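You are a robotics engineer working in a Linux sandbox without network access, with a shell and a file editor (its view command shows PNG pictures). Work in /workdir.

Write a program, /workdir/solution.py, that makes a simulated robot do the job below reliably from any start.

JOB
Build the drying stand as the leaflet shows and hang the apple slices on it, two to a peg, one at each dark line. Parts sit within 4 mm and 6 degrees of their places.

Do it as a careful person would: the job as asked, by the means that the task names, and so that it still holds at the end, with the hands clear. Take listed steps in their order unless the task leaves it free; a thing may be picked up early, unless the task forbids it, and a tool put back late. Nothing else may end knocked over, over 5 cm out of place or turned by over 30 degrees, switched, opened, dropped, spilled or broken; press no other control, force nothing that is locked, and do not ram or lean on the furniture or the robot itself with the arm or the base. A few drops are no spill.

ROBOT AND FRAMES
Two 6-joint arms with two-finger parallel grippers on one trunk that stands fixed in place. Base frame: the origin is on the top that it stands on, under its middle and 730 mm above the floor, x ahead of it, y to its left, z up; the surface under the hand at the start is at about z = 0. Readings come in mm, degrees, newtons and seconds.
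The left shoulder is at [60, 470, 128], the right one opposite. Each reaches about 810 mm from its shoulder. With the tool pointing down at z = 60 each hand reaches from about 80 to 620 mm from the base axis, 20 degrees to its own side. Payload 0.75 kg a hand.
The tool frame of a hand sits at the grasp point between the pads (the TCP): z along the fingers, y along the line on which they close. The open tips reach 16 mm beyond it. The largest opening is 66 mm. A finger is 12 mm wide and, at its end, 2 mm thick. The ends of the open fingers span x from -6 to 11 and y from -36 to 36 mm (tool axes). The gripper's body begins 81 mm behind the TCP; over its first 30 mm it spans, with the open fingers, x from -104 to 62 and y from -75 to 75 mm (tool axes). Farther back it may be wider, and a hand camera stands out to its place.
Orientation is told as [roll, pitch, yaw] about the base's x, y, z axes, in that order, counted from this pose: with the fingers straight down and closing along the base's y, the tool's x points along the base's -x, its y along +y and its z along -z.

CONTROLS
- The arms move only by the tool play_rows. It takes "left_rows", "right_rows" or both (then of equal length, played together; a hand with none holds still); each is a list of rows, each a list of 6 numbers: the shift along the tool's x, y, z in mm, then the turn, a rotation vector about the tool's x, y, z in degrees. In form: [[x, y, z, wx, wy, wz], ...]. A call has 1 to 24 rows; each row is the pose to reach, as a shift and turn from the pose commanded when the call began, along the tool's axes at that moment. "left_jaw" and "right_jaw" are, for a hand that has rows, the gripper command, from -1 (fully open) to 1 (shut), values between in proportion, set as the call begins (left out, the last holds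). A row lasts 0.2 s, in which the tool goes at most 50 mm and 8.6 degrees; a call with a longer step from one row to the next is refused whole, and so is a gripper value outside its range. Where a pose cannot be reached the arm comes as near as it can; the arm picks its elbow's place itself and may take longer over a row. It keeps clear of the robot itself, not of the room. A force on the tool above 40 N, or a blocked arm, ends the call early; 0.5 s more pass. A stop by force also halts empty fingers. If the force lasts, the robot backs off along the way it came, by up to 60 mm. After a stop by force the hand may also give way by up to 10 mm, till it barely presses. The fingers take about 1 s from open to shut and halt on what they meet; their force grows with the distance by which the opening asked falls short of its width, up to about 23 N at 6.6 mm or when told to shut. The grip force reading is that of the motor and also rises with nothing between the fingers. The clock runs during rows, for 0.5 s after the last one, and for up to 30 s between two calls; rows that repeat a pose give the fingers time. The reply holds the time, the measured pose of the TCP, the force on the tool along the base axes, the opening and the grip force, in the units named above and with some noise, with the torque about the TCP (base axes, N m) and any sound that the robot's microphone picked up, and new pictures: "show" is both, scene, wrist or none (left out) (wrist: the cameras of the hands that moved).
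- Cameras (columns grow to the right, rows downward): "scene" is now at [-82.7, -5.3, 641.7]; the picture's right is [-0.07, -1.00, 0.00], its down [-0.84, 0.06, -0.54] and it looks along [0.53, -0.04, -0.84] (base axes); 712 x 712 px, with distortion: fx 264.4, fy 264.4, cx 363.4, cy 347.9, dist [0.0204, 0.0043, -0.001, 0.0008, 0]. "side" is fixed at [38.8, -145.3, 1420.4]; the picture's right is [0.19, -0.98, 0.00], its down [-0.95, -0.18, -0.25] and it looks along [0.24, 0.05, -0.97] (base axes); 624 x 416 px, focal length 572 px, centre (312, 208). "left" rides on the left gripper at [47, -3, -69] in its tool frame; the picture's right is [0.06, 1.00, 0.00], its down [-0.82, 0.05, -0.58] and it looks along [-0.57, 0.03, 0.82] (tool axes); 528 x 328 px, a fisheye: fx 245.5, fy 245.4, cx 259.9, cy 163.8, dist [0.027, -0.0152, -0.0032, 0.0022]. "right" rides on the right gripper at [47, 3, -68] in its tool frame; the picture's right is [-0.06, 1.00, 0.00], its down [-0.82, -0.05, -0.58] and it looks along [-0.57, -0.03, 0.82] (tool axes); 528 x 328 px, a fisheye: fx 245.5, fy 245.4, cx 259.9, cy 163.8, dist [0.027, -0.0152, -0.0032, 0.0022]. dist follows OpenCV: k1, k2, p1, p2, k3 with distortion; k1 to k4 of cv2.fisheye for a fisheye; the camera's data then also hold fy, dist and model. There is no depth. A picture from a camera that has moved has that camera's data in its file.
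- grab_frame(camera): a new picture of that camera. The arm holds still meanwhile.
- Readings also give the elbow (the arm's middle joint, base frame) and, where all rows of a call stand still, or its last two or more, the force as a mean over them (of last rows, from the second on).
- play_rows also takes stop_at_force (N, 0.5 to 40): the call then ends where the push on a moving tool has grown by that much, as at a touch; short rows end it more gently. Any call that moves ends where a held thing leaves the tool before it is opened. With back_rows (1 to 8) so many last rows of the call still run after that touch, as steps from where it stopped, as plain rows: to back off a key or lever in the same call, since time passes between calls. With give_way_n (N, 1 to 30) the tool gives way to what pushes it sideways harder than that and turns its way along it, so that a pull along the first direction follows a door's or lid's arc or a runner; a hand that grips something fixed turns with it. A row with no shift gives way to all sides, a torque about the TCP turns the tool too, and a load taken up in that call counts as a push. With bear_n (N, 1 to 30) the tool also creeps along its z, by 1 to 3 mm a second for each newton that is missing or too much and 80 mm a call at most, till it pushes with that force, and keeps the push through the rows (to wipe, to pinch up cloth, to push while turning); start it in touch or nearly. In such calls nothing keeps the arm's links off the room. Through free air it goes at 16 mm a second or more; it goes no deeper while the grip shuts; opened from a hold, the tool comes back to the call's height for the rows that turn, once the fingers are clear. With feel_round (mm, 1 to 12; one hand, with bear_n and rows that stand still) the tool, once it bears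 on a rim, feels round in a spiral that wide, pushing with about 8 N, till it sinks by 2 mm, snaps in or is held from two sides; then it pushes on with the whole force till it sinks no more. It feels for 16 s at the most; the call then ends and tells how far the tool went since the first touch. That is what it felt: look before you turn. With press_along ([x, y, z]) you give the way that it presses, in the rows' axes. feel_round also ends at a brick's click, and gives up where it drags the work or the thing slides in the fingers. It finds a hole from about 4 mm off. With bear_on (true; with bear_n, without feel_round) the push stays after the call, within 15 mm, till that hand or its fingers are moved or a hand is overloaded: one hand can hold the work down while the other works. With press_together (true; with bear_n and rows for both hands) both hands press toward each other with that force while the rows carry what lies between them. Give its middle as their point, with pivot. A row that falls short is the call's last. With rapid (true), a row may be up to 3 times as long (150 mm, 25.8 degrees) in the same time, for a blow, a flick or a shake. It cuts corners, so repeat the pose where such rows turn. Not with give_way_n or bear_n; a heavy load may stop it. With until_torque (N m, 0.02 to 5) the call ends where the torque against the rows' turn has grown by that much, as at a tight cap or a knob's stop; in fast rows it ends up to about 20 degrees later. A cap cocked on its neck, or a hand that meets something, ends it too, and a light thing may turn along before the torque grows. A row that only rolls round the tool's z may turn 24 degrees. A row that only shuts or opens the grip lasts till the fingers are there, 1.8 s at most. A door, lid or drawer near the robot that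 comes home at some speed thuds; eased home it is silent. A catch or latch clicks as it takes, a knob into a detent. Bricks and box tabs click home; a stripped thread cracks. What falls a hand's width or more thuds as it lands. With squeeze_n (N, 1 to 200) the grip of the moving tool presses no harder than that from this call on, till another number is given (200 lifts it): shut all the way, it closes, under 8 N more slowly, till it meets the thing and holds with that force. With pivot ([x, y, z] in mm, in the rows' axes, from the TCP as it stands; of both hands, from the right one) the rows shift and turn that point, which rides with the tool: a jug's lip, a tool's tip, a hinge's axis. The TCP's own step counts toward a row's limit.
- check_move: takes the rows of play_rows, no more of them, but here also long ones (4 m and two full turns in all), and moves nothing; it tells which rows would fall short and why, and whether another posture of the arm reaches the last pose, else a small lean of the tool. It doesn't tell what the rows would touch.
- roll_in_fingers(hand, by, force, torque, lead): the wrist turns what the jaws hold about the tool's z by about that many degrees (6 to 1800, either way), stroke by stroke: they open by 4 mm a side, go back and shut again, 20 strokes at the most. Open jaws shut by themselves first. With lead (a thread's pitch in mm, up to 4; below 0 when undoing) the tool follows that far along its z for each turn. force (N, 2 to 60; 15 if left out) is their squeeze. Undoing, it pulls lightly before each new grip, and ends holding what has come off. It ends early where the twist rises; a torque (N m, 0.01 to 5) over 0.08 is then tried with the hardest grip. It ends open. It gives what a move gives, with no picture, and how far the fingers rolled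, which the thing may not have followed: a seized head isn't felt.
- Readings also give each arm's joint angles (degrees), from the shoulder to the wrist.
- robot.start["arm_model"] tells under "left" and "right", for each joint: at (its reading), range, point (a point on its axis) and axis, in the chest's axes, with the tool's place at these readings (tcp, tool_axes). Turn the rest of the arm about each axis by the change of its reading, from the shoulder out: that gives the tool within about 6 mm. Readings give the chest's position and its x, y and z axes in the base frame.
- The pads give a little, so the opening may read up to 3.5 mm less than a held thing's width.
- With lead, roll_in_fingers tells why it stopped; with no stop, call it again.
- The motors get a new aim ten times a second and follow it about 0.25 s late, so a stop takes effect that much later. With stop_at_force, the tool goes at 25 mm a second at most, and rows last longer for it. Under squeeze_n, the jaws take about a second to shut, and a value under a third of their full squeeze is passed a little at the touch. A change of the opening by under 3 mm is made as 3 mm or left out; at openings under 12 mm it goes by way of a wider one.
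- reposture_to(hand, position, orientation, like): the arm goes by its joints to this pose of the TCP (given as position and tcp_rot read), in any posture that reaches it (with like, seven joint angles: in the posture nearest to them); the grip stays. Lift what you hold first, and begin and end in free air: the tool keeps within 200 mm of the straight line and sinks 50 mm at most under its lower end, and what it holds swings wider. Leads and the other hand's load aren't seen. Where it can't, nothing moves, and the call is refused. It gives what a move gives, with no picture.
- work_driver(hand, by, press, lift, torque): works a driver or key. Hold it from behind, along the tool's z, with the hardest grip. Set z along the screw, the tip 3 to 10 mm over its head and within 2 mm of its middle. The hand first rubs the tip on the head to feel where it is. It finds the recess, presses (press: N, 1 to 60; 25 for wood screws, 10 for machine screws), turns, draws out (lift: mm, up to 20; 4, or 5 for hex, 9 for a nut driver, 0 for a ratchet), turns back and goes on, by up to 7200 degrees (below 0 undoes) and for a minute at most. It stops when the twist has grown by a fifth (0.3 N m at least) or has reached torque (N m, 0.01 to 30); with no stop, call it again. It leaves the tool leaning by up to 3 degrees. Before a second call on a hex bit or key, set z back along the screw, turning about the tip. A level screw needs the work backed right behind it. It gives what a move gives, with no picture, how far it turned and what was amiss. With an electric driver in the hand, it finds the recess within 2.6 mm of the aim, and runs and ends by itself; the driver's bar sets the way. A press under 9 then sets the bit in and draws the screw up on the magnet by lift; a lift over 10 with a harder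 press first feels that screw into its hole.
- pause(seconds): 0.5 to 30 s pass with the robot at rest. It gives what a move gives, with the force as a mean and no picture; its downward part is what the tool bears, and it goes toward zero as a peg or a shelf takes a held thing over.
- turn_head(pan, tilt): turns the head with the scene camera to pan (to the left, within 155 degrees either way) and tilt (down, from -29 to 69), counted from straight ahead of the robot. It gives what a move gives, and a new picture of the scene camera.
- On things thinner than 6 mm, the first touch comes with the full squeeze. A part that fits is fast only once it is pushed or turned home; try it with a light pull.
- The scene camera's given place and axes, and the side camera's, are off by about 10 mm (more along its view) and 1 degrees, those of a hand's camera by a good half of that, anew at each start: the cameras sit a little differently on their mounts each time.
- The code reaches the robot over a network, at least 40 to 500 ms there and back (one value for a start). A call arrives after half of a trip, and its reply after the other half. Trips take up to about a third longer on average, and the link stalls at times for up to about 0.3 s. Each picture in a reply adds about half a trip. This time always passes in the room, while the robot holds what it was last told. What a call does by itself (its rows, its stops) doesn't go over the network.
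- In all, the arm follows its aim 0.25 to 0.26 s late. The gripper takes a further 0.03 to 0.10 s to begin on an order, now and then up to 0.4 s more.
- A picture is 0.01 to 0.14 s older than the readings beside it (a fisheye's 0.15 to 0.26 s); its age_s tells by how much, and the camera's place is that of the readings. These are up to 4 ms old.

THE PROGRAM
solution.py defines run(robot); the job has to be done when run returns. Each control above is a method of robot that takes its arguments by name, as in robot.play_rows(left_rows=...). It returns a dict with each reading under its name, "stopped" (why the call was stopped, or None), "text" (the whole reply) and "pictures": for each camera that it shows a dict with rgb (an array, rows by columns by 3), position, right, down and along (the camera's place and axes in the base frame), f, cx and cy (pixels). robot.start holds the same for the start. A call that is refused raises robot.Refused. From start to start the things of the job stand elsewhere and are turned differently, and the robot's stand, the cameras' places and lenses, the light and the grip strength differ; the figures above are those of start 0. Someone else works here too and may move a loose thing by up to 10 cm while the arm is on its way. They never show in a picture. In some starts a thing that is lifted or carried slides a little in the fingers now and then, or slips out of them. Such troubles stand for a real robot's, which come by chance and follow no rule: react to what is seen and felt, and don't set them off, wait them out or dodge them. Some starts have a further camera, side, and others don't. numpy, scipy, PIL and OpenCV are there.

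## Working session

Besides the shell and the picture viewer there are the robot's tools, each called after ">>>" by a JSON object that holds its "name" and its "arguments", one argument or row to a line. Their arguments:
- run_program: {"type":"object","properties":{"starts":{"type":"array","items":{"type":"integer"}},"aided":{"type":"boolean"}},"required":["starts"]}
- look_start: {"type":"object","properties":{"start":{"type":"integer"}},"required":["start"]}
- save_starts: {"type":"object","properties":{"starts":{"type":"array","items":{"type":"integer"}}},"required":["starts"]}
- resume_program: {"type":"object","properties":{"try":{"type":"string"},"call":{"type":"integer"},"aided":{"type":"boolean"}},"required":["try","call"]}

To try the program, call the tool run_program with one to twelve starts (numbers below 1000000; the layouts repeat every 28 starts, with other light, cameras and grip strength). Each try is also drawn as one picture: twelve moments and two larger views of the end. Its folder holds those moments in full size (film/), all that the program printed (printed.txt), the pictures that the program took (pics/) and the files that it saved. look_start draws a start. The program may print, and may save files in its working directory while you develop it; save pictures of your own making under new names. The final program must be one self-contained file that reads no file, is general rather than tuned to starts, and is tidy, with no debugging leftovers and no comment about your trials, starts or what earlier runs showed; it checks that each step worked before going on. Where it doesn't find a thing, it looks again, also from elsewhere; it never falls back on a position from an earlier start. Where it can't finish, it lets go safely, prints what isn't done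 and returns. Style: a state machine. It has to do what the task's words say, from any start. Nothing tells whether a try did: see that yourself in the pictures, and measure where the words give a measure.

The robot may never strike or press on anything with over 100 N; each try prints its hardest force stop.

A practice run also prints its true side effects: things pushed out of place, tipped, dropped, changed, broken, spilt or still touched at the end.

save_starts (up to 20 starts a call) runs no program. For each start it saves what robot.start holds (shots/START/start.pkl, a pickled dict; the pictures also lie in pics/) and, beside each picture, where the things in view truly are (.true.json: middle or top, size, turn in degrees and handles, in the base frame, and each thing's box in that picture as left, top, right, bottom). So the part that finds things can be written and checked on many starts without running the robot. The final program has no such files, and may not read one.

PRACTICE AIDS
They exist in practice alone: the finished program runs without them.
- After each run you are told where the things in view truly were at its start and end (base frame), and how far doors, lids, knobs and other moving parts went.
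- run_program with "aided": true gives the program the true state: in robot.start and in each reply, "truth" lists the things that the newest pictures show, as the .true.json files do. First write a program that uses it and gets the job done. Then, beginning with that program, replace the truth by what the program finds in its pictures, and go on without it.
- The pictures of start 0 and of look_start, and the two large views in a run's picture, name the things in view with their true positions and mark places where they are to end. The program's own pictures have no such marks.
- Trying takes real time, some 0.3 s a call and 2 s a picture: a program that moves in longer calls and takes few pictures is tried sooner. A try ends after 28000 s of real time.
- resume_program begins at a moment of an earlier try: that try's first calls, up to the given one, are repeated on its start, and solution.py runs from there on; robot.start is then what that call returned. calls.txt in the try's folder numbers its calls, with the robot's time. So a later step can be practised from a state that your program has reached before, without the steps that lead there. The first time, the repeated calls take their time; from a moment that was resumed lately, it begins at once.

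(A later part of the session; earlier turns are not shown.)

```bash
cd /workdir; sed -n 361,720p src/i_job.py
```

```text
        world, body = self.world, self.body
        for hand, sights in (("left", ("rest", "foot", "rest")), ("right", ("rack", "foot", "bar", "foot"))):
            for number, name in enumerate(sights):
                point = world.pose(name)[:3, 3] + 20 * UP
                side = unit(SHOULDER[hand] - point) * (0.6, 0.6, 0) + UP + turn(Z, 2.0 * number)[:3, 0] * 0.5
                tool = plan_view(world, hand, point, 230 if number else 320, side)
                if tool is None:
                    continue
                body.travel(hand, tool)
                camera, seat = hand + " camera", world.seat[name]
                picture = body.picture(camera)
                if name == "foot":
                    self.find_socket(camera, picture)
                elif number:
                    world.match(camera, picture, world.family(name))
                else:
                    seats = [seat @ turn(Z, yaw * DEG) for yaw in FOUND_YAWS[name]]
                    world.choose(camera, picture, name, None, seats, lying_doubt(seat, 8, 2))
                for other in FOUND_YAWS:
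                    if other != name:
                        world.match(camera, picture, world.family(other))
                picture.hidden[:] = 0
                world.match(camera, picture, [hand])
            self.park(hand)
        self.order = working_order(world.pose("foot"))
        return State.CHOOSE

    # ------------------------------------------------------------ states: one part after the other

    def choose(self):
        """Settles what is in doubt first; then takes the next empty place, with a look over the stand between stages."""
        if self.hand:
            return State.DECIDE
        if self.unchecked or self.lost:
            return State.CHECK if self.unchecked else State.SEEK
        for self.goal in self.order:
            if self.goal not in self.filled:
                first_slice = self.place.kind == "slice" and "slice" not in map(kind_of, self.filled.values())
                return State.INSPECT if first_slice and not self.inspected else State.PICK
        return State.FINISH if self.inspected else State.INSPECT

    def pick(self):
        """Lifts the nearest spare part that can be brought to the place; strays go first."""
        world = self.world
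        spare = [name for name in world.things() if kind_of(name) == self.place.kind and name not in self.filled.values()]
        for name in sorted(spare, key=lambda name: (world.parent[name] in STORED, remoteness(world.pose(name)))):
            self.part, self.plan = name, plan_picking(world, name, self.place, world.pose(self.base), self.misses[self.goal])
            if np.isfinite(self.plan.cost):
                break
        else:
            raise Trouble(f"no hand can bring a {self.place.kind} to the {self.goal}")
        self.park(OTHER[self.plan.hand])
        self.origin = self.take()
        self.body.slide(self.hand, shift(z=LIFT) @ world.pose(self.hand))
        self.expect(self.hand, self.part)
        return State.DECIDE

    def decide(self):
        """Chooses between bringing the held part, passing it to the other hand and putting it down."""
        self.plan = self.way_on()
        if np.isinf(self.plan.cost):
            return State.PUT_DOWN
        return State.BRING if self.plan.hand == self.hand else State.HAND_OVER

    def hand_over(self):
        """Holds the part out before the trunk, where the other hand takes it."""
        world, body, giver, held = self.world, self.body, self.hand, self.grip
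        meeting = plan_meeting(world, giver, self.part, held, self.plan.grip)
        if meeting is None:
            return State.PUT_DOWN
        body.travel(giver, meeting[0])
        body.relax(giver)
        self.unsettle(self.part, 0.5)
        self.expect(giver, self.part)
        self.plan = self.plan._replace(copy=meeting[1])
        self.take()
        body.grip(giver, held.opening)
        body.slide(giver, world.pose(giver) @ shift(z=-60))
        self.park(giver)
        self.expect(self.hand, self.part)
        return State.DECIDE

    def bring(self):
        """Carries the part to just before its place, and checks that both are as expected."""
        self.body.travel(self.hand, self.aim(self.place.depth + STAND_OFF))
        self.unsettle(self.part, 0.5 if self.place.kind == "slice" else 1)
        self.expect(self.hand, self.base, self.part)
        return State.LINE_UP

    def line_up(self):
        """Comes up to the place from straight ahead, so that no joint has to turn back at the last."""
        body, hand, depth = self.body, self.hand, self.place.depth
        toward_camera = unit(self.from_seat(hand + " camera")[1])
        self.offset = toward_camera * AIM_OFFSETS[self.misses[self.goal][hand] % len(AIM_OFFSETS)]
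        body.slide(hand, self.aim(depth + 14))
        self.unsettle(self.part, 0.2)
        self.expect(hand, self.base, self.part)
        body.slide(hand, self.aim(depth + 7), free=False)
        self.creep(depth + 5)
        self.unsettle(self.part, 0.2)
        self.expect(hand, self.base, self.part)
        for out in (3, 2, 1):
            if self.creep(depth + out) < (1.5 if self.place.kind == "slice" else 0.7):
                break
        return self.engage(depth)

    def thread(self):
        """Leads a slice just over the end of its peg and, once it is seen to be on, along to its line."""
        self.offset, just_on = np.zeros(3), self.place.depth - STROKES["slice"]
        if self.from_seat(self.part)[0] > just_on:
            self.body.slide(self.hand, self.aim(just_on), 5)
            if self.gauge() > just_on + 5.5:
                return State.WITHDRAW
        self.body.slide(self.hand, self.aim(6), 8)
        self.shake(self.base)
        self.expect(self.hand, self.base)
        self.body.settle(self.hand, self.aim(0), self.tip(), 1.3 + abs(self.place.out))
        return State.RELEASE

    def push(self):
        """Makes one stroke, short enough not to tip the stand, and looks how far the part got."""
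        place, (before, _) = self.place, self.from_seat(self.part)
        target = max(min(before, place.depth + 1) - STROKES[place.kind], -3)
        tool = self.aim(target)
        if before > place.depth - 1 and not self.stalls:
            self.creep(target)
        else:
            self.body.slide(self.hand, tool, 3, False)
        after, stalled = self.gauge(), max(target + 4.5, 3)
        if stalled < after < place.depth + (0.3 if place.kind == "peg" else 4):
            self.wiggle(tool)
            after = self.gauge()
        self.stalls = self.stalls + 1 if after > min(stalled, before - 1) else 0
        if after < (3 if self.stalls else HOME):
            return State.RELEASE
        if self.stalls < 2 and after < place.depth - 0.3:
            return State.PUSH
        return State.WITHDRAW

    def withdraw(self):
        """Draws the part straight back for a new try, but lets go of one that is well in or that doesn't come free."""
        world, body, hand, place = self.world, self.body, self.hand, self.place
        if self.seen_in > (CAUGHT if self.failed is State.WITHDRAW else WELL_IN[place.kind]):
            return State.RELEASE
        self.engaged, self.failed = self.seen_in > CAUGHT, None
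        way = world.pose(self.base)[:3, :3] @ place.out
        body.relax(hand)
        body.slide(hand, shift(*way * max(place.depth + 8 - self.from_seat(self.part)[0], 8)) @ world.pose(hand), 5, False)
        self.engaged &= place.kind == "peg"
        self.note_miss()
        out = self.gauge()
        if self.seen_in > CAUGHT:
            return self.engage(out)
        self.engaged = False
        body.slide(hand, shift(*way * max(place.depth + STAND_OFF - out, 5)) @ world.pose(hand))
        return State.LINE_UP if self.way_on().hand == hand else State.DECIDE

    def release(self):
        """Lets go, a slice only once it rests on its peg, and looks whether the part sits at its place."""
        hand, place, (out, _) = self.hand, self.place, self.from_seat(self.part)
        if place.kind == "slice" and self.failed is not State.RELEASE:
            self.body.slide(hand, shift(z=-HANG) @ self.world.true_tool(hand, self.body.drives[hand].aim), 4)
        self.filled[self.goal], self.failed = self.part, None
        self.unchecked.append(self.goal)
        self.shake(self.base)
        self.let_go(self.base, shift(*place.out * out * (place.out[Z] == 0)) @ place.seat,
                    SEATED_PLAY[place.kind] + spread(out * place.out[Z] * UP, 0))
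        if self.locate(hand) >= IN_PLACE and not self.misplaced(self.goal):
            self.unchecked.pop()
        return State.CHOOSE

    def check(self):
        """Looks from other sides at a part that did not show at its place."""
        world, self.goal = self.world, self.unchecked[0]
        self.part, pose = self.filled[self.goal], world.pose(self.base) @ self.place.seat
        middle, sightings = carry(pose, [SHAPES[self.place.kind].middle])[0], []
        sides = [pose[:3, :3] @ side for side in ((0.8, -0.5, 1), (-0.8, -0.5, 1), (0, -0.2, 1))]
        for hand in self.views(middle, 190, sides):
            world.put(self.part, self.base, self.place.seat, SEATED_PLAY[self.place.kind] * 2)
            support = self.locate(hand)
            if support >= IN_PLACE:
                sightings.append((support, self.misplaced(self.goal), world.seat[self.part]))
                if support >= CERTAIN and not sightings[-1][1]:
                    break
        if not sightings and self.failed is not State.CHECK:
            raise Trouble(f"the {self.part} doesn't show at its place")
        self.unchecked.pop(0)
        if not sightings:
            self.lose(self.part)
            return State.CHOOSE
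        _, misplaced, seat = max(sightings, key=lambda sighting: sighting[0] - 0.08 * sighting[1])
        world.put(self.part, self.base, seat, SEATED_PLAY[self.place.kind])
        mendable = not world.children(self.part) and self.visits[self.goal, State.ADJUST] < MOST_ADJUSTMENTS
        return State.ADJUST if misplaced and mendable else State.CHOOSE

    def adjust(self):
        """Takes a part again where it sits, to bring it right home."""
        self.plan = plan_retaking(self.world, self.part, self.place, self.world.pose(self.base))
        if np.isinf(self.plan.cost):
            return State.CHOOSE
        self.unchecked.append(self.goal)
        self.park(OTHER[self.plan.hand])
        self.take()
        del self.filled[self.unchecked.pop()]
        state = self.engage(self.from_seat(self.part)[0])
        self.gauge()
        return state

    def inspect(self):
        """Looks the whole stand over; parts that don't show at their places get a closer check."""
        pose, seen = self.world.pose("bar"), set()
        for hand in self.views(carry(pose, [(0, -60, 0)])[0], 280, [pose[:3, :3] @ (x, -0.5, 1) for x in (-0.5, 0.5)]):
            self.shake("bar", 0.5)
            seen |= {name for name, share in self.look(hand, "bar").items()
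                     if share >= (IN_PLACE if self.world.children(name) else SURE)}
        self.unchecked = [goal for goal in self.order
                          if goal in self.filled and (self.filled[goal] not in seen or self.misplaced(goal))]
        self.inspected = True
        return State.CHOOSE

    # ------------------------------------------------------------ states: when something has gone wrong

    def recover(self):
        """Finds out what the fingers still hold, and gets both hands clear."""
        world, body = self.world, self.body
        for hand in HANDS:
            body.relax(hand)
        if self.hand and not self.holds(self.hand, self.grip):
            pose = world.pose(self.part)
            height = (world.pose(self.origin[0]) @ self.origin[1])[Z, 3]
            world.put(self.part, None, shift(z=height - pose[Z, 3]) @ pose, spread(1, 1))
            self.hand, self.engaged = None, False
        if self.engaged:
            return State.RELEASE if self.failed is State.RELEASE else State.WITHDRAW
        if self.failed in (State.SURVEY, State.SEEK):
            body.robot.turn_head(**GAZES[self.visits[self.goal, State.RECOVER] % len(GAZES)])
        if self.hand and self.failed in (State.BRING, State.LINE_UP):
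            self.note_miss()
        if not self.hand and self.part and self.part not in self.filled.values():
            self.lose(self.part)
        for hand in sorted(HANDS, key=lambda hand: hand == self.hand):
            if hand != self.hand:
                body.grip(hand, min(max(world.opening[hand], 16) + 8, OPEN))
                if Space(world, hand, world.opening[hand]).clearance(solve(hand, world.pose(hand))) < TRAVEL_MARGIN:
                    body.slide(hand, world.pose(hand) @ shift(z=-50))
            self.park(hand)
        if self.hand:
            self.unsettle(self.part, 2)
            if self.look(self.hand, self.part).get(self.part, 0) < IN_PLACE:
                return State.PUT_DOWN
            if self.visits[self.goal, State.RECOVER] % 3 == 0:
                self.unchecked += [self.place.on] * (self.place.on in PLACES)
                return State.PUT_DOWN
        return State.SURVEY

    def seek(self):
        """Looks from three sides for a lost part: where it was last, then wherever the head sees its like."""
        world, name = self.world, self.lost[0]
        kind, known = kind_of(name), [other for other in world.things() if other not in self.lost]
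        for hand in HANDS:
            self.park(hand)
        overview = Search(self.body.picture("scene"), world.pose("scene"))
        overview.blank_for(kind, world, known)
        for guess in [world.pose(name)] + find([overview], kind, resting(kind), 2)[:4]:
            spot, searches = carry(guess, [SHAPES[kind].middle])[0] * (1, 1, 0) + 30 * UP, []
            sides = (turn(Z, RANDOM.uniform(0, 2) + np.array([0, 2.1, 4.2])) @ (0.6, 0, 1, 0))[:, :3]
            for hand in self.views(spot, 190 + 1.3 * SHAPES[kind].size, sides):
                if self.look(hand, *STORED, "foot").get(name, 0) >= SURE:
                    self.lost.remove(name)
                    return State.CHOOSE
                searches.append(Search(self.picture, world.pose(hand + " camera")))
                searches[-1].blank_for(kind, world, known)
            if len(searches) > 1 and self.identify(name, searches, spot):
                self.lost.remove(name)
                return State.CHOOSE
        raise Trouble(f"the {name} is nowhere to be seen")

    def identify(self, name, searches, near):
        """Fits a part at each likely pose, and keeps the best if two of the pictures bear it out."""
        world, kind = self.world, kind_of(name)
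        shape, known = SHAPES[kind], [other for other in world.things() if other not in self.lost]
        start, best = world.state(), (IN_PLACE + 0.05, None)

        def likely(pose):
            return world.has_room(kind, pose, known) and sum(search.has_colour(shape, pose) for search in searches) > 1

        for loose in (0, 1):
            poses = [*filter(likely, find(searches, kind, resting(kind), 8, loose, near))]
            for pose, flip in itertools.product(poses[:6], FLIPS[kind]):
                world.restore(start)
                doubt = spread(3, 4) if loose else lying_doubt(pose @ flip, 2, 3)
                doubt = doubt + spread(0.04 * np.ptp(shape.bounds, axis=0), 0.3)
                world.put(name, None, pose @ flip, around(shape.middle, doubt))
                supports = [self.recall(name, search) for search in searches * 2][len(searches):]
                if likely(world.seat[name]):
                    best = max(best, (np.mean(sorted(supports)[-2:]), world.seat[name]), key=lambda entry: entry[0])
        world.restore(start)
        if best[1] is not None:
            world.put(name, None, best[1], around(shape.middle, spread(2, 2)))
        return best[1] is not None

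    def recall(self, name, search):
        """The support for a part in an earlier picture."""
        self.world.put("memory", None, search.eye, spread(1, 0.2))
        return self.world.match("memory", search.picture, [name], 0.4).get(name, 0)

    def put_down(self):
        """Sets the held part down to be taken anew: where it came from or, if that doesn't show, on a free spot."""
        world, body, hand = self.world, self.body, self.hand
        home = world.pose(self.origin[0]) @ self.origin[1]
        for homes in ([home], []):
            pose = plan_laying(world, hand, self.part, self.grip, homes)
            if pose is None:
                raise Trouble(f"there is no place to put the {self.part} down")
            parent = self.origin[0] if self.origin[0] in STORED and gap(pose, home)[0] < 1 else None
            seat = inverse(world.pose(parent)) @ pose
            body.travel(hand, shift(z=LIFT) @ pose @ inverse(world.seat[self.part]))
            if not parent or max(self.look(hand, parent).values(), default=SURE) >= IN_PLACE:
                break
        tool = world.pose(parent) @ seat @ inverse(world.seat[self.part])
        body.settle(hand, shift(z=24) @ tool)
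        body.slide(hand, tool, 4)
        self.let_go(parent, seat, STORED_PLAY.get(parent, spread(1, 1)))
        self.lose(self.part)
        return State.CHOOSE

    def give_up(self):
        """Leaves the held part in its place if it is well in, and otherwise puts it down."""
        if self.engaged and self.failed is not State.GIVE_UP:
            self.withdraw()
        if self.engaged:
            self.release()
        if self.hand:
            self.put_down()
        return State.FINISH

    def finish(self):
        """Takes the hands clear of the stand."""
        for hand in {*HANDS} - {self.hand}:
            self.park(hand)
        return State.DONE


def run(robot):
    job = Job(robot)
    while job.state is not State.DONE:
        job.step()
    undone = job.undone()
    print("Not done: " + ", ".join(undone) if undone else "The stand is built and all slices hang at their lines.")
```

```bash
cd /workdir; cat src/d_world.py; cat src/e_search.py
```

```text
from c_vision import *

# ---------------------------------------------------------------- what is known of the room

STRAY = spread(0.6, 0.15)
ARM_ERROR = np.r_[np.array([1, 1, 1, 1.3, 1.6, 2]) * DEG, np.full(12, 0.4 * DEG), np.full(6, 0.3),
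                  1, 1, 1, np.full(3, 0.3 * DEG), np.sqrt(np.diag(STRAY))]
MODEL_ERROR = spread(0.08, 0.06)
IN_PLACE = 0.55


class World:
    """A Kalman filter over the arms' errors and the poses of cameras and things, each on its parent."""

    def __init__(self):
        self.cov, self.slot = np.zeros((0, 0)), {}
        self.parent, self.seat = {}, {}
        self.head, self.joints, self.opening = np.eye(4), {}, {}
        self.lay_table(2000.0 * np.array([(-1, -1), (-1, 1), (1, 1), (1, -1)]))
        self.error = {hand: np.zeros(len(ARM_ERROR)) for hand in HANDS}
        for hand in HANDS:
            self.reset(hand, np.diag(ARM_ERROR ** 2))

    def lay_table(self, outline):
        """Takes these for the corners of the table top."""
        self.outline = outline
        self.table = block_shape((*np.sort(outline, 0).reshape(2, 2, 2).mean(1).T, (-40, -10)), colour=TABLE)

    def reset(self, name, cov):
        if name not in self.slot:
            self.slot[name] = slice(len(self.cov), len(self.cov) + len(cov))
            self.cov = np.pad(self.cov, (0, len(cov)))
        slot = self.slot[name]
        self.cov[slot] = self.cov[:, slot] = 0
        self.cov[slot, slot] = cov

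    def put(self, name, parent, seat, cov):
        """Takes it that a thing sits so on its parent (None for the table)."""
        self.parent[name], self.seat[name] = parent, seat
        self.reset(name, cov)

    def loosen(self, name, cov):
        end = self.slot[name].stop
        self.cov[end - 6:end, end - 6:end] += cov

    def turn_round(self, name):
        """Turns a thing half round about its z, with all that is known of its place."""
        half, slot = turn(Z, np.pi), self.slot[name]
        self.seat[name] = self.seat[name] @ half
        self.cov[slot] = adjoint(half) @ self.cov[slot]
        self.cov[:, slot] = self.cov[:, slot] @ adjoint(half).T

    def children(self, name):
        return [child for child in self.things() if self.parent[child] == name]

    def family(self, name):
        return [name] + [member for child in self.children(name) for member in self.family(child)]

    def things(self):
        return [name for name in self.seat if kind_of(name) in SHAPES]

    def read_joints(self, hand, joints):
        """The arm's unmodelled error fades, and a new one grows, as it moves on."""
        if hand in self.joints:
            distance, angle = gap(forward(hand, self.joints[hand]), forward(hand, joints))
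            kept, end = np.exp(-(distance + 3.5 * angle) / 150), self.slot[hand].stop
            self.error[hand] = np.r_[self.error[hand][:-6], kept * self.error[hand][-6:]]
            self.cov[end - 6:end] *= kept
            self.cov[:, end - 6:end] *= kept
            self.loosen(hand, (1 - kept ** 2) * STRAY)
        self.joints[hand] = joints

    @staticmethod
    def error_terms(hand, joints):
        return np.hstack([np.diag(term) for term in (np.ones(6), np.sin(joints), np.cos(joints), sag(hand, joints))])

    def true_tool(self, hand, joints):
        """Where the tool truly is when the joints read so."""
        error, stand = self.error[hand], shift(*SHOULDER[hand])
        tool = forward(hand, joints + self.error_terms(hand, joints) @ error[:-12])
        return stand @ twist(error[-12:-6]) @ inverse(stand) @ tool @ twist(error[-6:])

    def joints_for(self, hand, tool):
        """What the joints must read for the tool to be truly there."""
        joints = solve(hand, tool)
        for _ in range(4):
            step = np.linalg.solve(jacobian(hand, joints) + 1e-9 * np.eye(6),
                                   untwist(inverse(self.true_tool(hand, joints)) @ tool))
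            joints = joints + np.clip(step, -0.3, 0.3)
        return joints

    def pose(self, name):
        if name in HANDS:
            return self.true_tool(name, self.joints[name])
        if name in (None, "head"):
            return self.head if name else np.eye(4)
        return self.pose(self.parent[name]) @ self.seat[name]

    def poses(self, names):
        known = {}

        def pose(name):
            if name not in known:
                known[name] = pose(self.parent[name]) @ self.seat[name] if name in self.seat else self.pose(name)
            return known[name]

        return [pose(name) for name in names]

    def sensitivity(self, name):
        """The twist of a pose, in its own frame, for each error of the filter."""
        if name in self.seat:
            matrix = adjoint(inverse(self.seat[name])) @ self.sensitivity(self.parent[name])
            matrix[:, self.slot[name]] = np.eye(6)
            return matrix
        matrix = np.zeros((6, len(self.cov)))
        if name in HANDS:
            joints = self.joints[name]
            stand = inverse(forward(name, joints)) @ shift(*SHOULDER[name])
            matrix[:, self.slot[name]] = np.c_[jacobian(name, joints) @ self.error_terms(name, joints),
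                                               adjoint(stand), np.eye(6)]
        return matrix

    def relative_sensitivity(self, names, base):
        own, (base_pose, *poses) = self.sensitivity(base), self.poses([base] + names)
        return np.concatenate([self.sensitivity(name) - adjoint(inverse(pose) @ base_pose) @ own
                               for name, pose in zip(names, poses)])

    def state(self):
        return dict(self.parent), dict(self.seat), dict(self.error), dict(self.slot), self.cov.copy()

    def restore(self, state):
        *tables, cov = state
        self.parent, self.seat, self.error, self.slot = map(dict, tables)
        self.cov = cov.copy()

    def correct(self, state, change):
        _, seats, errors, _, _ = state
        self.seat = {name: seat @ twist(change[self.slot[name]]) for name, seat in seats.items()}
        self.error = {hand: error + change[self.slot[hand]] for hand, error in errors.items()}

    def has_room(self, kind, pose, others):
        """Whether a thing could be there without lying within these others or within the table."""
        points = carry(pose, SHAPES[kind].filling(150))
        depths = [SHAPES[kind_of(name)].distance(carry(inverse(at), points)) for name, at in zip(others, self.poses(others))]
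        return (np.min([points[:, Z], *depths], 0) < -1.5).mean() < 0.04

    def arm_bodies(self, hand):
        tool = self.pose(hand)
        frames = links(hand, solve(hand, tool))
        return [(gripper_shape(round(self.opening[hand])), tool), (UPPER_ARM_SHAPE, frames[1]), (FOREARM_SHAPE, frames[2])]

    def bodies(self, camera, names):
        """Shapes and poses in the camera's frame: first those named, then all that may lie before or behind them."""
        names = names + [name for name in self.things() if name not in names]
        eye, *poses = self.poses([camera] + names)
        bodies = [(open_fingers_shape(self.opening[name]) if name in HANDS else SHAPES[kind_of(name)], pose)
                  for name, pose in zip(names, poses)]
        bodies += [body for hand in self.joints if hand != self.parent[camera] for body in self.arm_bodies(hand)]
        return [(shape, inverse(eye) @ pose) for shape, pose in bodies + [(self.table, np.eye(4))]]

    def match(self, camera, picture, names, least=IN_PLACE):
        """Fits the things to the picture and learns from those that show where they should.

        Returns, for each thing with enough of its edges in view, the share of them that was found.
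        """
        start, count = self.state(), len(names)
        matrix = self.relative_sensitivity(names, camera)
        prior = matrix @ self.cov @ matrix.T + np.kron(np.eye(count), MODEL_ERROR)
        edges = Edges(picture, self.bodies(camera, names), count)
        if len(edges.body) < 8:
            return {}
        firmness = np.linalg.inv(prior)
        gain = self.cov @ matrix.T @ firmness
        change, support, trusted = gain @ edges.search(np.linalg.cholesky(prior)), {}, np.ones(count)
        for reach in (5, 3, 2, 2):
            self.correct(start, change)
            edges = Edges(picture, self.bodies(camera, names), count)
            if len(edges.body) < 8:
                self.restore(start)
                return {}
            offset, strength = edges.measure(reach)
            worth = np.minimum(strength / 25, 1) ** 2 * np.where(edges.crowded(), 0.1, 1) / 0.5 ** 2
            so_far, residual = matrix @ change, offset
            for _ in range(4):
                weight = worth * trusted[edges.body] / (1 + (residual / (0.3 * reach)) ** 2) ** 1.5
                normal, right = edges.information(offset, weight, count)
                twists = np.linalg.solve(normal + firmness, right + normal @ so_far)
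                residual = offset - (edges.across * (twists - so_far).reshape(count, 6)[edges.body]).sum(1)
            change = gain @ twists
            if reach == 2:
                found = (abs(residual) < np.maximum(1.2, 0.55 * picture.focal[0] / edges.range)) & (strength > 10)
                counts = np.clip(edges.contrast / 0.35, 0.1, 1) * np.where(found, 1, edges.telling)
                due = np.bincount(edges.body, counts, count)
                share = np.bincount(edges.body, counts * found, count) / np.maximum(due, 1e-6)
                trusted = (share >= least) * trusted
                support = {name: share[i] for i, name in enumerate(names) if due[i] >= 6}
        self.correct(start, change)
        self.cov = self.cov - gain @ (prior - np.linalg.inv(normal + firmness)) @ gain.T
        self.cov = (self.cov + self.cov.T) / 2
        return support

    def choose(self, camera, picture, name, parent, seats, cov):
        """Tries a thing, with all that it bears, on each of these seats and keeps the best fit."""
        start, best = self.state(), (-1, None, {})
        for seat in seats:
            self.restore(start)
            self.put(name, parent, seat, cov)
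            support = self.match(camera, picture, self.family(name), 0.3)
            best = max(best, (sum(support.values()), self.state(), support), key=lambda entry: entry[0])
        self.restore(best[1])
        return best[2]
from d_world import *

# ---------------------------------------------------------------- finding things afresh

MORE_TINTS = ((BLUE, (-0.3, 0.36, 0.05)), (PEEL, (0.9, -0.15, -0.05)), (BLACK, (-0.04, 0.12, -0.12)))
FAINT_EDGE = 0.02
LABEL = [(x, y, BOARD_TOP) for x, y in ((-56, -68), (56, -68), (56, -52), (-56, -52))]
LOOKALIKES = {WOOD: (SHADE, FLESH), FLESH: (PEEL, WOOD), BLUE: (FLESH, PEEL), BROWN: (WOOD, SHADE)}


def lying(kind, *attitudes):
    """For each attitude, the pose in which a thing rests on the table, with its middle over the origin."""
    corners = [carry(attitude, SHAPES[kind].bounds) for attitude in attitudes]
    return [shift(*-np.r_[ends.mean(0)[:2], ends[:, Z].min()]) @ attitude for ends, attitude in zip(corners, attitudes)]


UPRIGHT, ON_SIDE, ON_END = np.eye(4), turn(X, np.pi / 2), turn(Y, np.pi / 2)
LYING = {"mast": lying("mast", UPRIGHT, ON_SIDE, ON_END), "bar": lying("bar", UPRIGHT, ON_SIDE),
         "slice": lying("slice", ON_SIDE), **{kind: lying(kind, UPRIGHT) for kind in ("peg", "foot", "rest", "rack")}}
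FLIPS = {kind: shift(*SHAPES[kind].middle) @ turn(X, np.array(angles)) @ shift(*-SHAPES[kind].middle)
         for kind, angles in {"mast": (0, np.pi), "peg": (0, np.pi), "bar": (0,), "slice": (0,)}.items()}


def resting(kind):
    """The ways in which a loose part may lie: on the table or on the board; a slice may also stand in the rack."""
    ways = LYING[kind] + [shift(z=BOARD_TOP) @ way for way in LYING[kind]]
    return ways + [shift(z=SLICE_RADIUS + 7)] * (kind == "slice")


class Search:
    """Finds things anywhere in a picture by their colours; what is known already is blanked out."""

    def __init__(self, picture, eye):
        self.picture, self.eye, self.open = picture, eye, picture.hidden == 0
        tints = picture.tints(0.6) + TINTS[TABLE] - self.table_tint()
        colours, samples = zip(*enumerate(TINTS), *MORE_TINTS)
        self.colours = np.array(colours)[np.argmin([((tints - np.float32(s)) ** 2).sum(-1) for s in samples], 0)]
        self.fresh = np.zeros(self.open.shape, np.uint8)

    def pixels(self, points):
        return self.picture.pixels(carry(inverse(self.eye), points))

    def on_level(self, pixels, height):
        rays = self.picture.rays(pixels) @ self.eye[:3, :3].T
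        return self.eye[:3, 3] + rays * ((height - self.eye[Z, 3]) / np.minimum(rays[:, Z], -0.05))[:, None]

    def spots(self):
        """Where the rays of every fourth row and column meet the table's level."""
        rows, columns = np.mgrid[:self.open.shape[0]:4, :self.open.shape[1]:4]
        return self.on_level(np.c_[columns.ravel(), rows.ravel()], 0)[:, :2].reshape(*rows.shape, 2)

    def table_tint(self):
        """The tint that the table has in this picture, judged from the part right before the robot."""
        near = (abs(self.spots() - (300, 0)) < (300, 500)).all(-1) & self.open[::4, ::4]
        tints, usual = self.picture.tints(0.6)[::4, ::4][near], TINTS[TABLE]
        for bound in (0.5, 0.3, 0.15, 0.15):
            alike = np.linalg.norm((tints - usual)[:, :2], axis=1) < bound
            usual = np.median(tints[alike], 0) if alike.any() else usual
        return usual

    def patch(self, colour, least):
        """Where the larger patches of a colour would lie on the table."""
        mask = cv2.morphologyEx(((self.colours == colour) & self.open).astype(np.uint8), cv2.MORPH_OPEN, np.ones((7, 7)))
        _, labels, stats, _ = cv2.connectedComponentsWithStats(mask)
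        areas = stats[:, cv2.CC_STAT_AREA] * (np.arange(len(stats)) > 0)
        rows, columns = np.nonzero((areas > max(200, least * areas.max()))[labels])
        return self.on_level(np.c_[columns, rows], 0)[:, :2].astype(np.float32)

    def table_outline(self):
        """The corners of the table top, as far as the picture shows it."""
        return cv2.boxPoints(cv2.minAreaRect(self.patch(TABLE, 0.05)))

    def leaflet(self):
        """The leaflet's pose, from the long edge of its white face that is nearest to the camera."""
        spots = self.patch(WHITE, 0.3)
        if not len(spots):
            return None
        corners = cv2.approxPolyDP(cv2.convexHull(spots), 8, True)[:, 0]
        a, b = max(zip(corners, np.roll(corners, -1, 0)), key=lambda ends: ends[0][Y] - ends[1][Y])
        half = SHAPES["leaflet"].bounds[1]
        return shift(*b) @ turn(Z, np.arctan2(*(b - a)[::-1])) @ shift(-half[X], half[Y])

    def keep_to(self, outline):
        inside = (inside_outline(outline, self.spots()) > 15).astype(np.uint8)
        self.open &= cv2.resize(inside, self.open.shape[::-1]) > 0

    def covered(self, world, names):
        """Which pixels these things take up, with a margin."""
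        mask = np.zeros(self.open.shape, np.uint8)
        for name, pose in zip(names, world.poses(names)):
            for low, high in SHAPES[kind_of(name)].hull:
                points = self.pixels(carry(pose, list(itertools.product(*np.linspace(low - 3, high + 3, 5).T))))
                cv2.fillConvexPoly(mask, cv2.convexHull(np.clip(points, -3000, 3000).round().astype(np.int32)), 1)
        return cv2.dilate(mask, np.ones((3, 3))) > 0

    def blank(self, world, names):
        self.open &= ~self.covered(world, names)

    def blank_for(self, kind, world, known):
        """Blanks out what could be taken for a thing of this kind. On the board, only new edges can tell of it."""
        colour = SHAPES[kind].colour
        self.keep_to(world.outline)
        self.blank(world, [name for name in known if SHAPES[kind_of(name)].colour in (colour, WHITE, *LOOKALIKES[colour])])
        old = self.picture.hidden | self.covered(world, [name for name in known if name != "foot"])
        edges = Edges(self.picture, [(SHAPES["foot"], inverse(self.eye) @ world.pose("foot"))], 1)
        old[tuple(edges.pixels.round().astype(int).T[::-1])] = 1
        cv2.fillConvexPoly(old, self.pixels(carry(world.pose("foot"), LABEL)).clip(-3000, 3000).astype(np.int32), 1)
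        self.fresh = self.covered(world, ["foot"]) & (cv2.dilate(old, np.ones((5, 5))) == 0) & (self.colours != TABLE)

    def has_colour(self, shape, pose):
        """Whether most of what shows of a thing at this pose has the thing's colour."""
        points = carry(inverse(self.eye) @ pose, shape.filling(150))
        columns, rows = self.picture.pixels(points[self.picture.shows(points)]).round().astype(int).T
        return np.isin(self.colours[rows, columns], (shape.colour, *LOOKALIKES[shape.colour])).sum() > 0.7 * len(rows)

    def rater(self, shape):
        """A function that tells, with some blur, how much the picture speaks for a thing at each of many poses."""
        alike = (self.colours == shape.colour) + np.float32(0.6) * np.isin(self.colours, LOOKALIKES[shape.colour])
        odds = alike * self.open - (self.colours == TABLE) * (self.picture.hidden == 0)
        down, right = np.gradient(self.picture.tints(0.6)[..., 2])
        grain = (right + 1j * down) ** 2 / np.maximum(right ** 2 + down ** 2, FAINT_EDGE ** 2) * self.fresh
        maps = np.pad(np.dstack([odds, grain.real, grain.imag])[1:-1, 1:-1], ((1, 1), (1, 1), (0, 0))).astype(np.float32)
        solid = np.r_[shape.filling(80), RANDOM.choice(shape.points, 80)]
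        lengths = np.bincount(shape.piece)[shape.piece]
        rim = RANDOM.choice(np.nonzero(lengths > 0.4 * lengths.max())[0], 80)

        def rate(poses, blur):
            blurred, views = cv2.GaussianBlur(maps, (0, 0), blur), inverse(self.eye) @ poses
            score = sample(blurred, self.picture.pixels(carry(views, solid)))[..., 0].mean(1)
            if self.fresh.any():
                points, along = carry(views, shape.points[rim]), shape.along[rim] @ np.swapaxes(views[:, :3, :3], 1, 2)
                points += shape.radius[rim, None] * unit(np.cross(along, points))
                pixels = self.picture.pixels(points)
                tangent = unit(self.picture.pixels(points + 0.1 * along) - pixels) @ (1, -1j)
                score -= (sample(blurred, pixels) @ (0, 1, 1j) * tangent ** 2).real.mean(1)
            return score

        return rate


def find(searches, kind, ways, count=1, loose=0, near=None):
    """For each way to lie, the best poses of a thing that is shifted and turned; if loose, also raised and tilted.

    The search starts from the thing's colour in the first picture, and from all round a point that it may be near.
    """
    shape, first, found = SHAPES[kind], searches[0], []
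    raters, centre = [search.rater(shape) for search in searches], shift(*-shape.middle)
    freedom = np.array([1, 1, loose, loose, loose, 1]) / np.repeat([1, shape.size], 3)
    spots = np.argwhere((first.colours == shape.colour) & first.open)[:, ::-1]
    for way in ways if len(spots) or near is not None else ():
        tries = turn(Z, RANDOM.uniform(-np.pi, np.pi, 5000)) @ way
        shown = carry(tries, RANDOM.choice(shape.points, (len(tries), 1)))[:, 0]
        seeds = [first.on_level(RANDOM.choice(spots, len(tries)), shown[:, Z])] if len(spots) else []
        seeds += [] if near is None else [RANDOM.normal(near, 70, shown.shape)]
        tries = np.concatenate([shift(*(seed - shown)[:, :2].T) @ tries for seed in seeds]) @ inverse(centre)
        for scale in (25, 15, 10, 6, 4, 3, 2, 1):
            scores = sum(rate(tries @ centre, 0.6 + 0.1 * scale) for rate in raters)
            chosen = distinct(tries[:, :3, 3], scores, 15 + scale if scale > 1 else 0.7 * shape.size, 25)
            best, tries = tries[chosen], np.repeat(tries[chosen], 30, 0)
            steps = twist(RANDOM.normal(0, scale * freedom, (len(tries), 6)))
            tries = np.r_[best, frame(steps[:, :3, :3] @ tries[:, :3, :3], steps[:, :3, 3] + tries[:, :3, 3])]
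        found += list(zip(scores[chosen], best @ centre))[:count]
    return [pose for _, pose in sorted(found, key=lambda entry: -entry[0])]


def distinct(places, scores, apart, count):
    """The numbers of the best scores whose places lie apart from each other."""
    chosen, scores = [], scores.copy()
    while len(chosen) < count and scores.max() > -np.inf:
        chosen.append(scores.argmax())
        scores[np.linalg.norm(places - places[chosen[-1]], axis=1) < apart] = -np.inf
    return chosen


def inside_outline(outline, points):
    """How far points lie inside each side of a convex outline, at the least."""
    sides = unit(np.roll(outline, 1, 0) - outline) @ np.array([[0, 1.0], [-1, 0]])
    sides *= np.sign(((outline.mean(0) - outline) * sides).sum(1))[:, None]
    return ((points[..., None, :2] - outline) * sides).sum(-1).min(-1)
```

```bash
cd /workdir; cat src/f_plan.py; cat src/g_arms.py
```

```text
from e_search import *

# ---------------------------------------------------------------- planning moves

ROOMY = 40
TRAVEL_MARGIN = 22
JOINT_LEVERS = np.array([500, 500, 400, 150, 200, 100])
BODY_BALLS = np.array([(x, y, -88, 22) for x in (-15, 15) for y in (-60, -30, 0, 30, 60)]
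                      + [(-5, 0, -120, 38), (0, 0, -160, 46), (0, 0, -200, 48), (-90, 0, -118, 34),
                         (-50, 0, -125, 25), (52, 0, -78, 19), (42, 0, -100, 24)], float)
LINK_BALLS = {1: np.array([(0, 0, z, 50) for z in (215, 290)], float),
              2: np.array([(x, 0, 0, 50) for x in (0, 60, 120, 180, 240)], float)}


def gripper_balls(opening):
    """Balls (x, y, z, radius) that fill the gripper."""
    balls = [(22, 17, -52, 12)]
    for depth in (1.5, 7, 15, 26, 41, 59, 76):
        (x0, x1), y = finger_section(depth)
        radius = np.ptp(y) / 2
        balls += [(x, np.mean(y), 16 - depth, radius) for x in np.linspace(x0 + radius, x1 - radius, 3)]
    balls = np.array(balls) + (0, opening / 2, 0, 0)
    return np.r_[balls, balls * (1, -1, 1, 1), BODY_BALLS]


def load_balls(shape, seat):
    """Balls that cover a held thing."""
    size = np.ptp(shape.bounds, axis=0)
    counts = np.ceil(size / max(size.min(), 12) - 0.3).astype(int)
    cells = (np.array(list(np.ndindex(*counts))) + 0.5) * size / counts + shape.bounds[0]
    return np.c_[carry(seat, cells), np.full(len(cells), 0.7 * (size / counts).max())]


class Space:
    """The free room of one arm, with its fingers opened so far and with what it holds."""

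    def __init__(self, world, hand, opening, ignore=(), other_arm=True):
        self.hand, self.wall = hand, world.table.bounds[1, X]
        held = world.children(hand)
        self.balls = np.concatenate([gripper_balls(opening)] + [
            load_balls(SHAPES[kind_of(name)], world.seat[name]) for name in held if name not in ignore])
        names = [name for name in world.things() if name not in held and name not in ignore]
        self.bodies = [(SHAPES[kind_of(name)], pose) for name, pose in zip(names, world.poses(names))]
        self.bodies += [(TRUNK_SHAPE, np.eye(4))] + (world.arm_bodies(OTHER[hand]) if other_arm else [])

    def clearance(self, joints):
        """For each posture: the least distance to anything, ROOMY at the most."""
        frames = links(self.hand, joints)
        parts = [(frames[-1], self.balls)] + [(frames[link], balls) for link, balls in LINK_BALLS.items()]
        centres = np.concatenate([carry(pose, balls[:, :3]) for pose, balls in parts], -2)
        radii = np.concatenate([balls[:, 3] for _, balls in parts]) + 0 * centres[..., Z]
        free = np.minimum(np.minimum(centres[..., Z], self.wall - centres[..., X]) - radii, ROOMY)
        for shape, pose in self.bodies:
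            local = carry(inverse(pose), centres)
            near = np.maximum(shape.bounds[0] - local, local - shape.bounds[1]).max(-1) < radii + free
            free[near] = np.minimum(free[near], shape.distance(local[near]) - radii[near])
        return free.min(-1)

    def route(self, start, goal):
        """Postures from start to goal with free straight ways between them; None if there are none."""
        ends = np.array([start, goal])
        slack = np.minimum(self.clearance(ends), TRAVEL_MARGIN) - 2
        tools = forward(self.hand, ends)
        raised = solve(self.hand, np.concatenate([shift(z=np.array([40, 90, 160])) @ tools[:, None],
                                                  tools[:, None] @ shift(z=np.array([-40, -90]))], 1)).reshape(-1, 6)
        for count, widening in ((0, 0.15), (60, 0.15), (200, 0.1), (200, 0.05), (300, 0.02)):
            blend = start + RANDOM.uniform(0, 1, (count, 1)) * (goal - start)
            nodes = np.r_[raised, blend + RANDOM.normal((0, -15, 0, 0, 0, 0), (20, 20, 20, 15, 20, 30), (count, 6)) * DEG]
            if count:
                nodes = np.r_[nodes, self.way_out(start), self.way_out(goal)]
            nodes = np.r_[ends, nodes[(leeway(nodes) > 0) & self.roomy(nodes, ends, slack, widening)]]
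            tightness = (ROOMY - self.clearance(nodes)) / 8 * (count > 0)
            apart = np.linalg.norm((nodes[:, None] - nodes) * JOINT_LEVERS, axis=-1)
            costs, proved = 30 + apart * (1 + tightness[:, None] + tightness), set()
            for _ in range(150):
                lengths, before = dijkstra(costs, indices=0, return_predecessors=True)
                if np.isinf(lengths[1]):
                    break
                chain = [1]
                while chain[0]:
                    chain.insert(0, before[chain[0]])
                for a, b in set(zip(chain, chain[1:])) - proved:
                    steps = int(apart[a, b] / 12) + 2
                    if not self.roomy(np.linspace(nodes[a], nodes[b], steps), ends, slack, widening).all():
                        costs[a, b] = np.inf
                        break
                    proved.add((a, b))
                else:
                    return nodes[chain]
        return None

    def way_out(self, joints):
        """Postures that lead out of a tight spot, step by step toward more room."""
        way = [joints]
        for _ in range(8):
            tries = way[-1] + 25 * unit(RANDOM.normal(size=(60, 6))) / JOINT_LEVERS
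            from_end = np.linalg.norm((tries - joints) * JOINT_LEVERS, axis=1)
            way.append(tries[np.argmax(self.clearance(tries) + 0.1 * from_end + 10 * np.minimum(leeway(tries), 0))])
        return way[1:]

    def roomy(self, postures, ends, slack, widening):
        """Which postures keep the margin; it may be smaller only near the ends of the whole route."""
        from_ends = np.linalg.norm((postures[:, None] - ends) * JOINT_LEVERS, axis=-1)
        return self.clearance(postures) >= np.minimum((slack + widening * from_ends).min(1), TRAVEL_MARGIN)
from f_plan import *

# ---------------------------------------------------------------- moving and looking

FRICTION = np.array([0.3, 0.5, 0.38, 0.16, 0.12, 0.3]) * DEG
STILL = 0.12 / JOINT_LEVERS
OPEN, MOST_ROWS = 66, 24
CAMERA_MOUNT = spread((3.6, 3.6, 6.5), 0.4)
HEAD_MOUNT = spread((7, 7, 12), 0.8)


class Trouble(Exception):
    """A step did not go as planned."""


def read_tool(reply, hand):
    rotation = Rotation.from_euler("xyz", reply[hand + "_tcp_rot"], degrees=True).as_matrix()
    return frame(rotation, reply[hand + "_position"]) @ TOOL_DOWN


class Drive:
    """Learns how far each soft joint stays off its command: by a bias, and by friction against its way."""

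    def __init__(self, hand):
        self.hand, self.command, self.aim, self.way = hand, None, None, np.zeros(6)
        self.play = np.c_[np.zeros(6), FRICTION]
        self.cov = np.tile(np.diag([0.3, 0.08]) ** 2 * DEG ** 2, (6, 1, 1))

    def command_for(self, joints, way):
        return joints - sag(self.hand, joints) - self.play[:, 0] + way * self.play[:, 1]

    def learn(self, before, after, moving):
        travel = abs(after - before) + 0.3 * np.linalg.norm(after - before)
        self.cov += np.diag([1, 0.03]) * (0.025 * DEG + 0.3 * DEG * np.sqrt(np.minimum(travel, 0.5)))[:, None, None] ** 2
        rows = np.c_[np.ones(6), -self.way]
        surprise = self.command_for(after, self.way) - self.command
        lever = np.einsum("jab,jb->ja", self.cov, rows)
        gain = moving[:, None] * lever / ((lever * rows).sum(1) + (0.08 * DEG) ** 2)[:, None]
        self.play += gain * surprise[:, None]
        self.play[:, 1] = np.clip(self.play[:, 1], 0.2 * FRICTION, 3 * FRICTION)
        self.cov -= gain[:, :, None] * lever[:, None]


class Body:
    """The robot's arms, grippers and cameras, in terms of where the tools truly are."""

    def __init__(self, robot, world):
        self.robot, self.world = robot, world
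        self.drives = {hand: Drive(hand) for hand in HANDS}
        self.read(robot.start)

    def read(self, reply):
        self.reply = reply
        for hand in HANDS:
            self.world.read_joints(hand, solve(hand, read_tool(reply, hand)))
            self.world.opening[hand] = reply[hand + "_grip_width"]

    def anchor(self, hand, joints):
        """Commands a posture outright, so that the command is known again."""
        drive = self.drives[hand]
        command = drive.command_for(joints, 0)
        tool = forward(hand, command)
        angles = Rotation.from_matrix((tool @ TOOL_DOWN)[:3, :3]).as_euler("xyz", degrees=True)
        self.read(self.robot.reposture_to(hand=hand, position=tool[:3, 3].tolist(), orientation=angles.tolist(),
                                          like=np.insert(command * MIRROR[hand] / DEG, 2, 0).tolist()))
        drive.command, drive.aim, drive.way = command, joints, np.zeros(6)

    def play(self, hand, commands, **options):
        """Sends commands for the joints as rows for the tool."""
        drive = self.drives[hand]
        for first in range(0, len(commands), MOST_ROWS):
            part = np.array(commands[first:first + MOST_ROWS])
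            steps = inverse(forward(hand, drive.command)) @ forward(hand, part)
            rows = [(untwist(step) / np.repeat([1, DEG], 3)).tolist() for step in steps]
            self.read(self.robot.play_rows(**{hand + "_rows": rows}, **options))
            drive.command = part[-1]
            if self.reply["stopped"] or "out of reach" in self.reply["text"]:
                drive.command = None
                raise Trouble(f"the {hand} arm was stopped: {self.reply['stopped'] or 'out of reach'}")

    def follow(self, hand, postures, speed, free=True):
        """Moves through postures, as the joints should read them, by at most speed mm in a row.

        A free move starts from where the arm is and teaches its drive; one in contact goes on from the last aim.
        """
        drive = self.drives[hand]
        if drive.command is None:
            self.anchor(hand, self.world.joints[hand])
        before = self.world.joints[hand]
        commands, moving = [drive.command], np.zeros(6, bool)
        for last, joints in zip([before if free else drive.aim, *postures], postures):
            if leeway(joints) < min(-2.5, leeway(last) - 0.5):
                raise Trouble(f"the {hand} arm can't reach there")
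            moving |= abs(joints - last) > STILL
            drive.way = np.where(abs(joints - last) > STILL, np.sign(joints - last), drive.way * moving)
            commands.append(drive.command_for(joints, drive.way))
        drive.aim = postures[-1]
        self.play(hand, paced(hand, np.array(commands), speed) + [commands[-1]] * 2)
        if free:
            drive.learn(before, self.world.joints[hand], moving)

    def slide(self, hand, tool, speed=12, free=True):
        """Moves the tool straight to a pose."""
        start = self.world.true_tool(hand, self.world.joints[hand] if free else self.drives[hand].aim)
        self.follow(hand, [self.world.joints_for(hand, pose) for pose in between(start, tool)], speed, free)

    def settle(self, hand, tool, spot=np.eye(4), within=(0.7, 0.7, 1.2)):
        """Slides to a pose and corrects what the soft joints leave, till a spot of the tool is within so many mm."""
        for attempt in range(10):
            miss = untwist(inverse(tool @ spot) @ self.world.pose(hand) @ spot)
            if max(np.linalg.norm(miss[:3] / within), np.linalg.norm(miss[3:]) / (0.6 * DEG)) < 1 + attempt / 10:
                break
            self.slide(hand, tool)

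    def creep(self, hand, tool, spot, within):
        """Goes on toward a pose with no joint turning back, so that none jumps about within its play.

        The errors of a spot of the tool are weighed against each other by the twist that is within bounds.
        """
        drive, joints = self.drives[hand], self.world.joints[hand]
        miss = untwist(inverse(self.world.pose(hand) @ spot) @ tool @ spot)
        motion = adjoint(inverse(spot)) @ jacobian(hand, joints) * drive.way
        step = drive.way * nnls(motion / within[:, None], miss / within)[0]
        drive.play[:, 0] += drive.command_for(joints, drive.way) - drive.command
        drive.aim, command = joints + step, drive.command + step
        self.play(hand, paced(hand, np.array([drive.command, command]), 3) + [command] * 2)

    def travel(self, hand, tool):
        """Moves the tool to a pose on a way that keeps clear of everything."""
        world = self.world
        route = Space(world, hand, world.opening[hand]).route(solve(hand, world.pose(hand)), solve(hand, tool))
        if route is None:
            raise Trouble(f"the {hand} arm finds no free way")
        way = np.concatenate([np.linspace(a, b, int(abs(b - a).max() / 0.15) + 2)[1:] for a, b in zip(route, route[1:])])
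        postures = [world.joints_for(hand, pose) for pose in forward(hand, way)]
        self.follow(hand, postures, 28 if world.children(hand) else 40)

    def relax(self, hand):
        """Takes the pull off the joints, so that the arm stays where it is."""
        self.drives[hand].aim = self.world.joints[hand]
        self.follow(hand, [self.world.joints[hand]], 12, False)

    def grip(self, hand, opening, squeeze=200):
        jaw = {hand + "_jaw": max(1 - 2 * opening / OPEN, -1)}
        self.play(hand, [self.drives[hand].command] * 5, squeeze_n=squeeze, **jaw)

    def picture(self, camera):
        """A picture from the head, or from a hand that stands still."""
        if camera == "scene":
            picture = Picture(self.robot.grab_frame(camera=camera)["pictures"][camera])
            self.world.head = picture.pose
            return picture
        hand = self.world.parent[camera]
        self.play(hand, [self.drives[hand].command], show="wrist")
        picture = Picture(self.reply["pictures"][hand])
        picture.hide_fingers(inverse(self.world.seat[camera]), self.world.opening[hand])
        return picture


def paced(hand, commands, speed):
    """Rows along a path of commands that start and end gently."""
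    tools = forward(hand, commands)
    steps = [max(distance, 6.5 * angle, 1e-6) for distance, angle in map(gap, tools, tools[1:])]
    along = np.r_[0, np.cumsum(np.maximum(steps, abs(np.diff(commands, axis=0)).max(1) * 200))]
    count = int(np.ceil(along[-1] / speed)) + 2 * (along[-1] > 2 * speed)
    strides = np.minimum(np.minimum(np.arange(1, count + 1), np.arange(count, 0, -1)) / 3, 1)
    marks = np.cumsum(strides) / strides.sum() * along[-1]
    return list(np.stack([np.interp(marks, along, column) for column in commands.T], 1))
```

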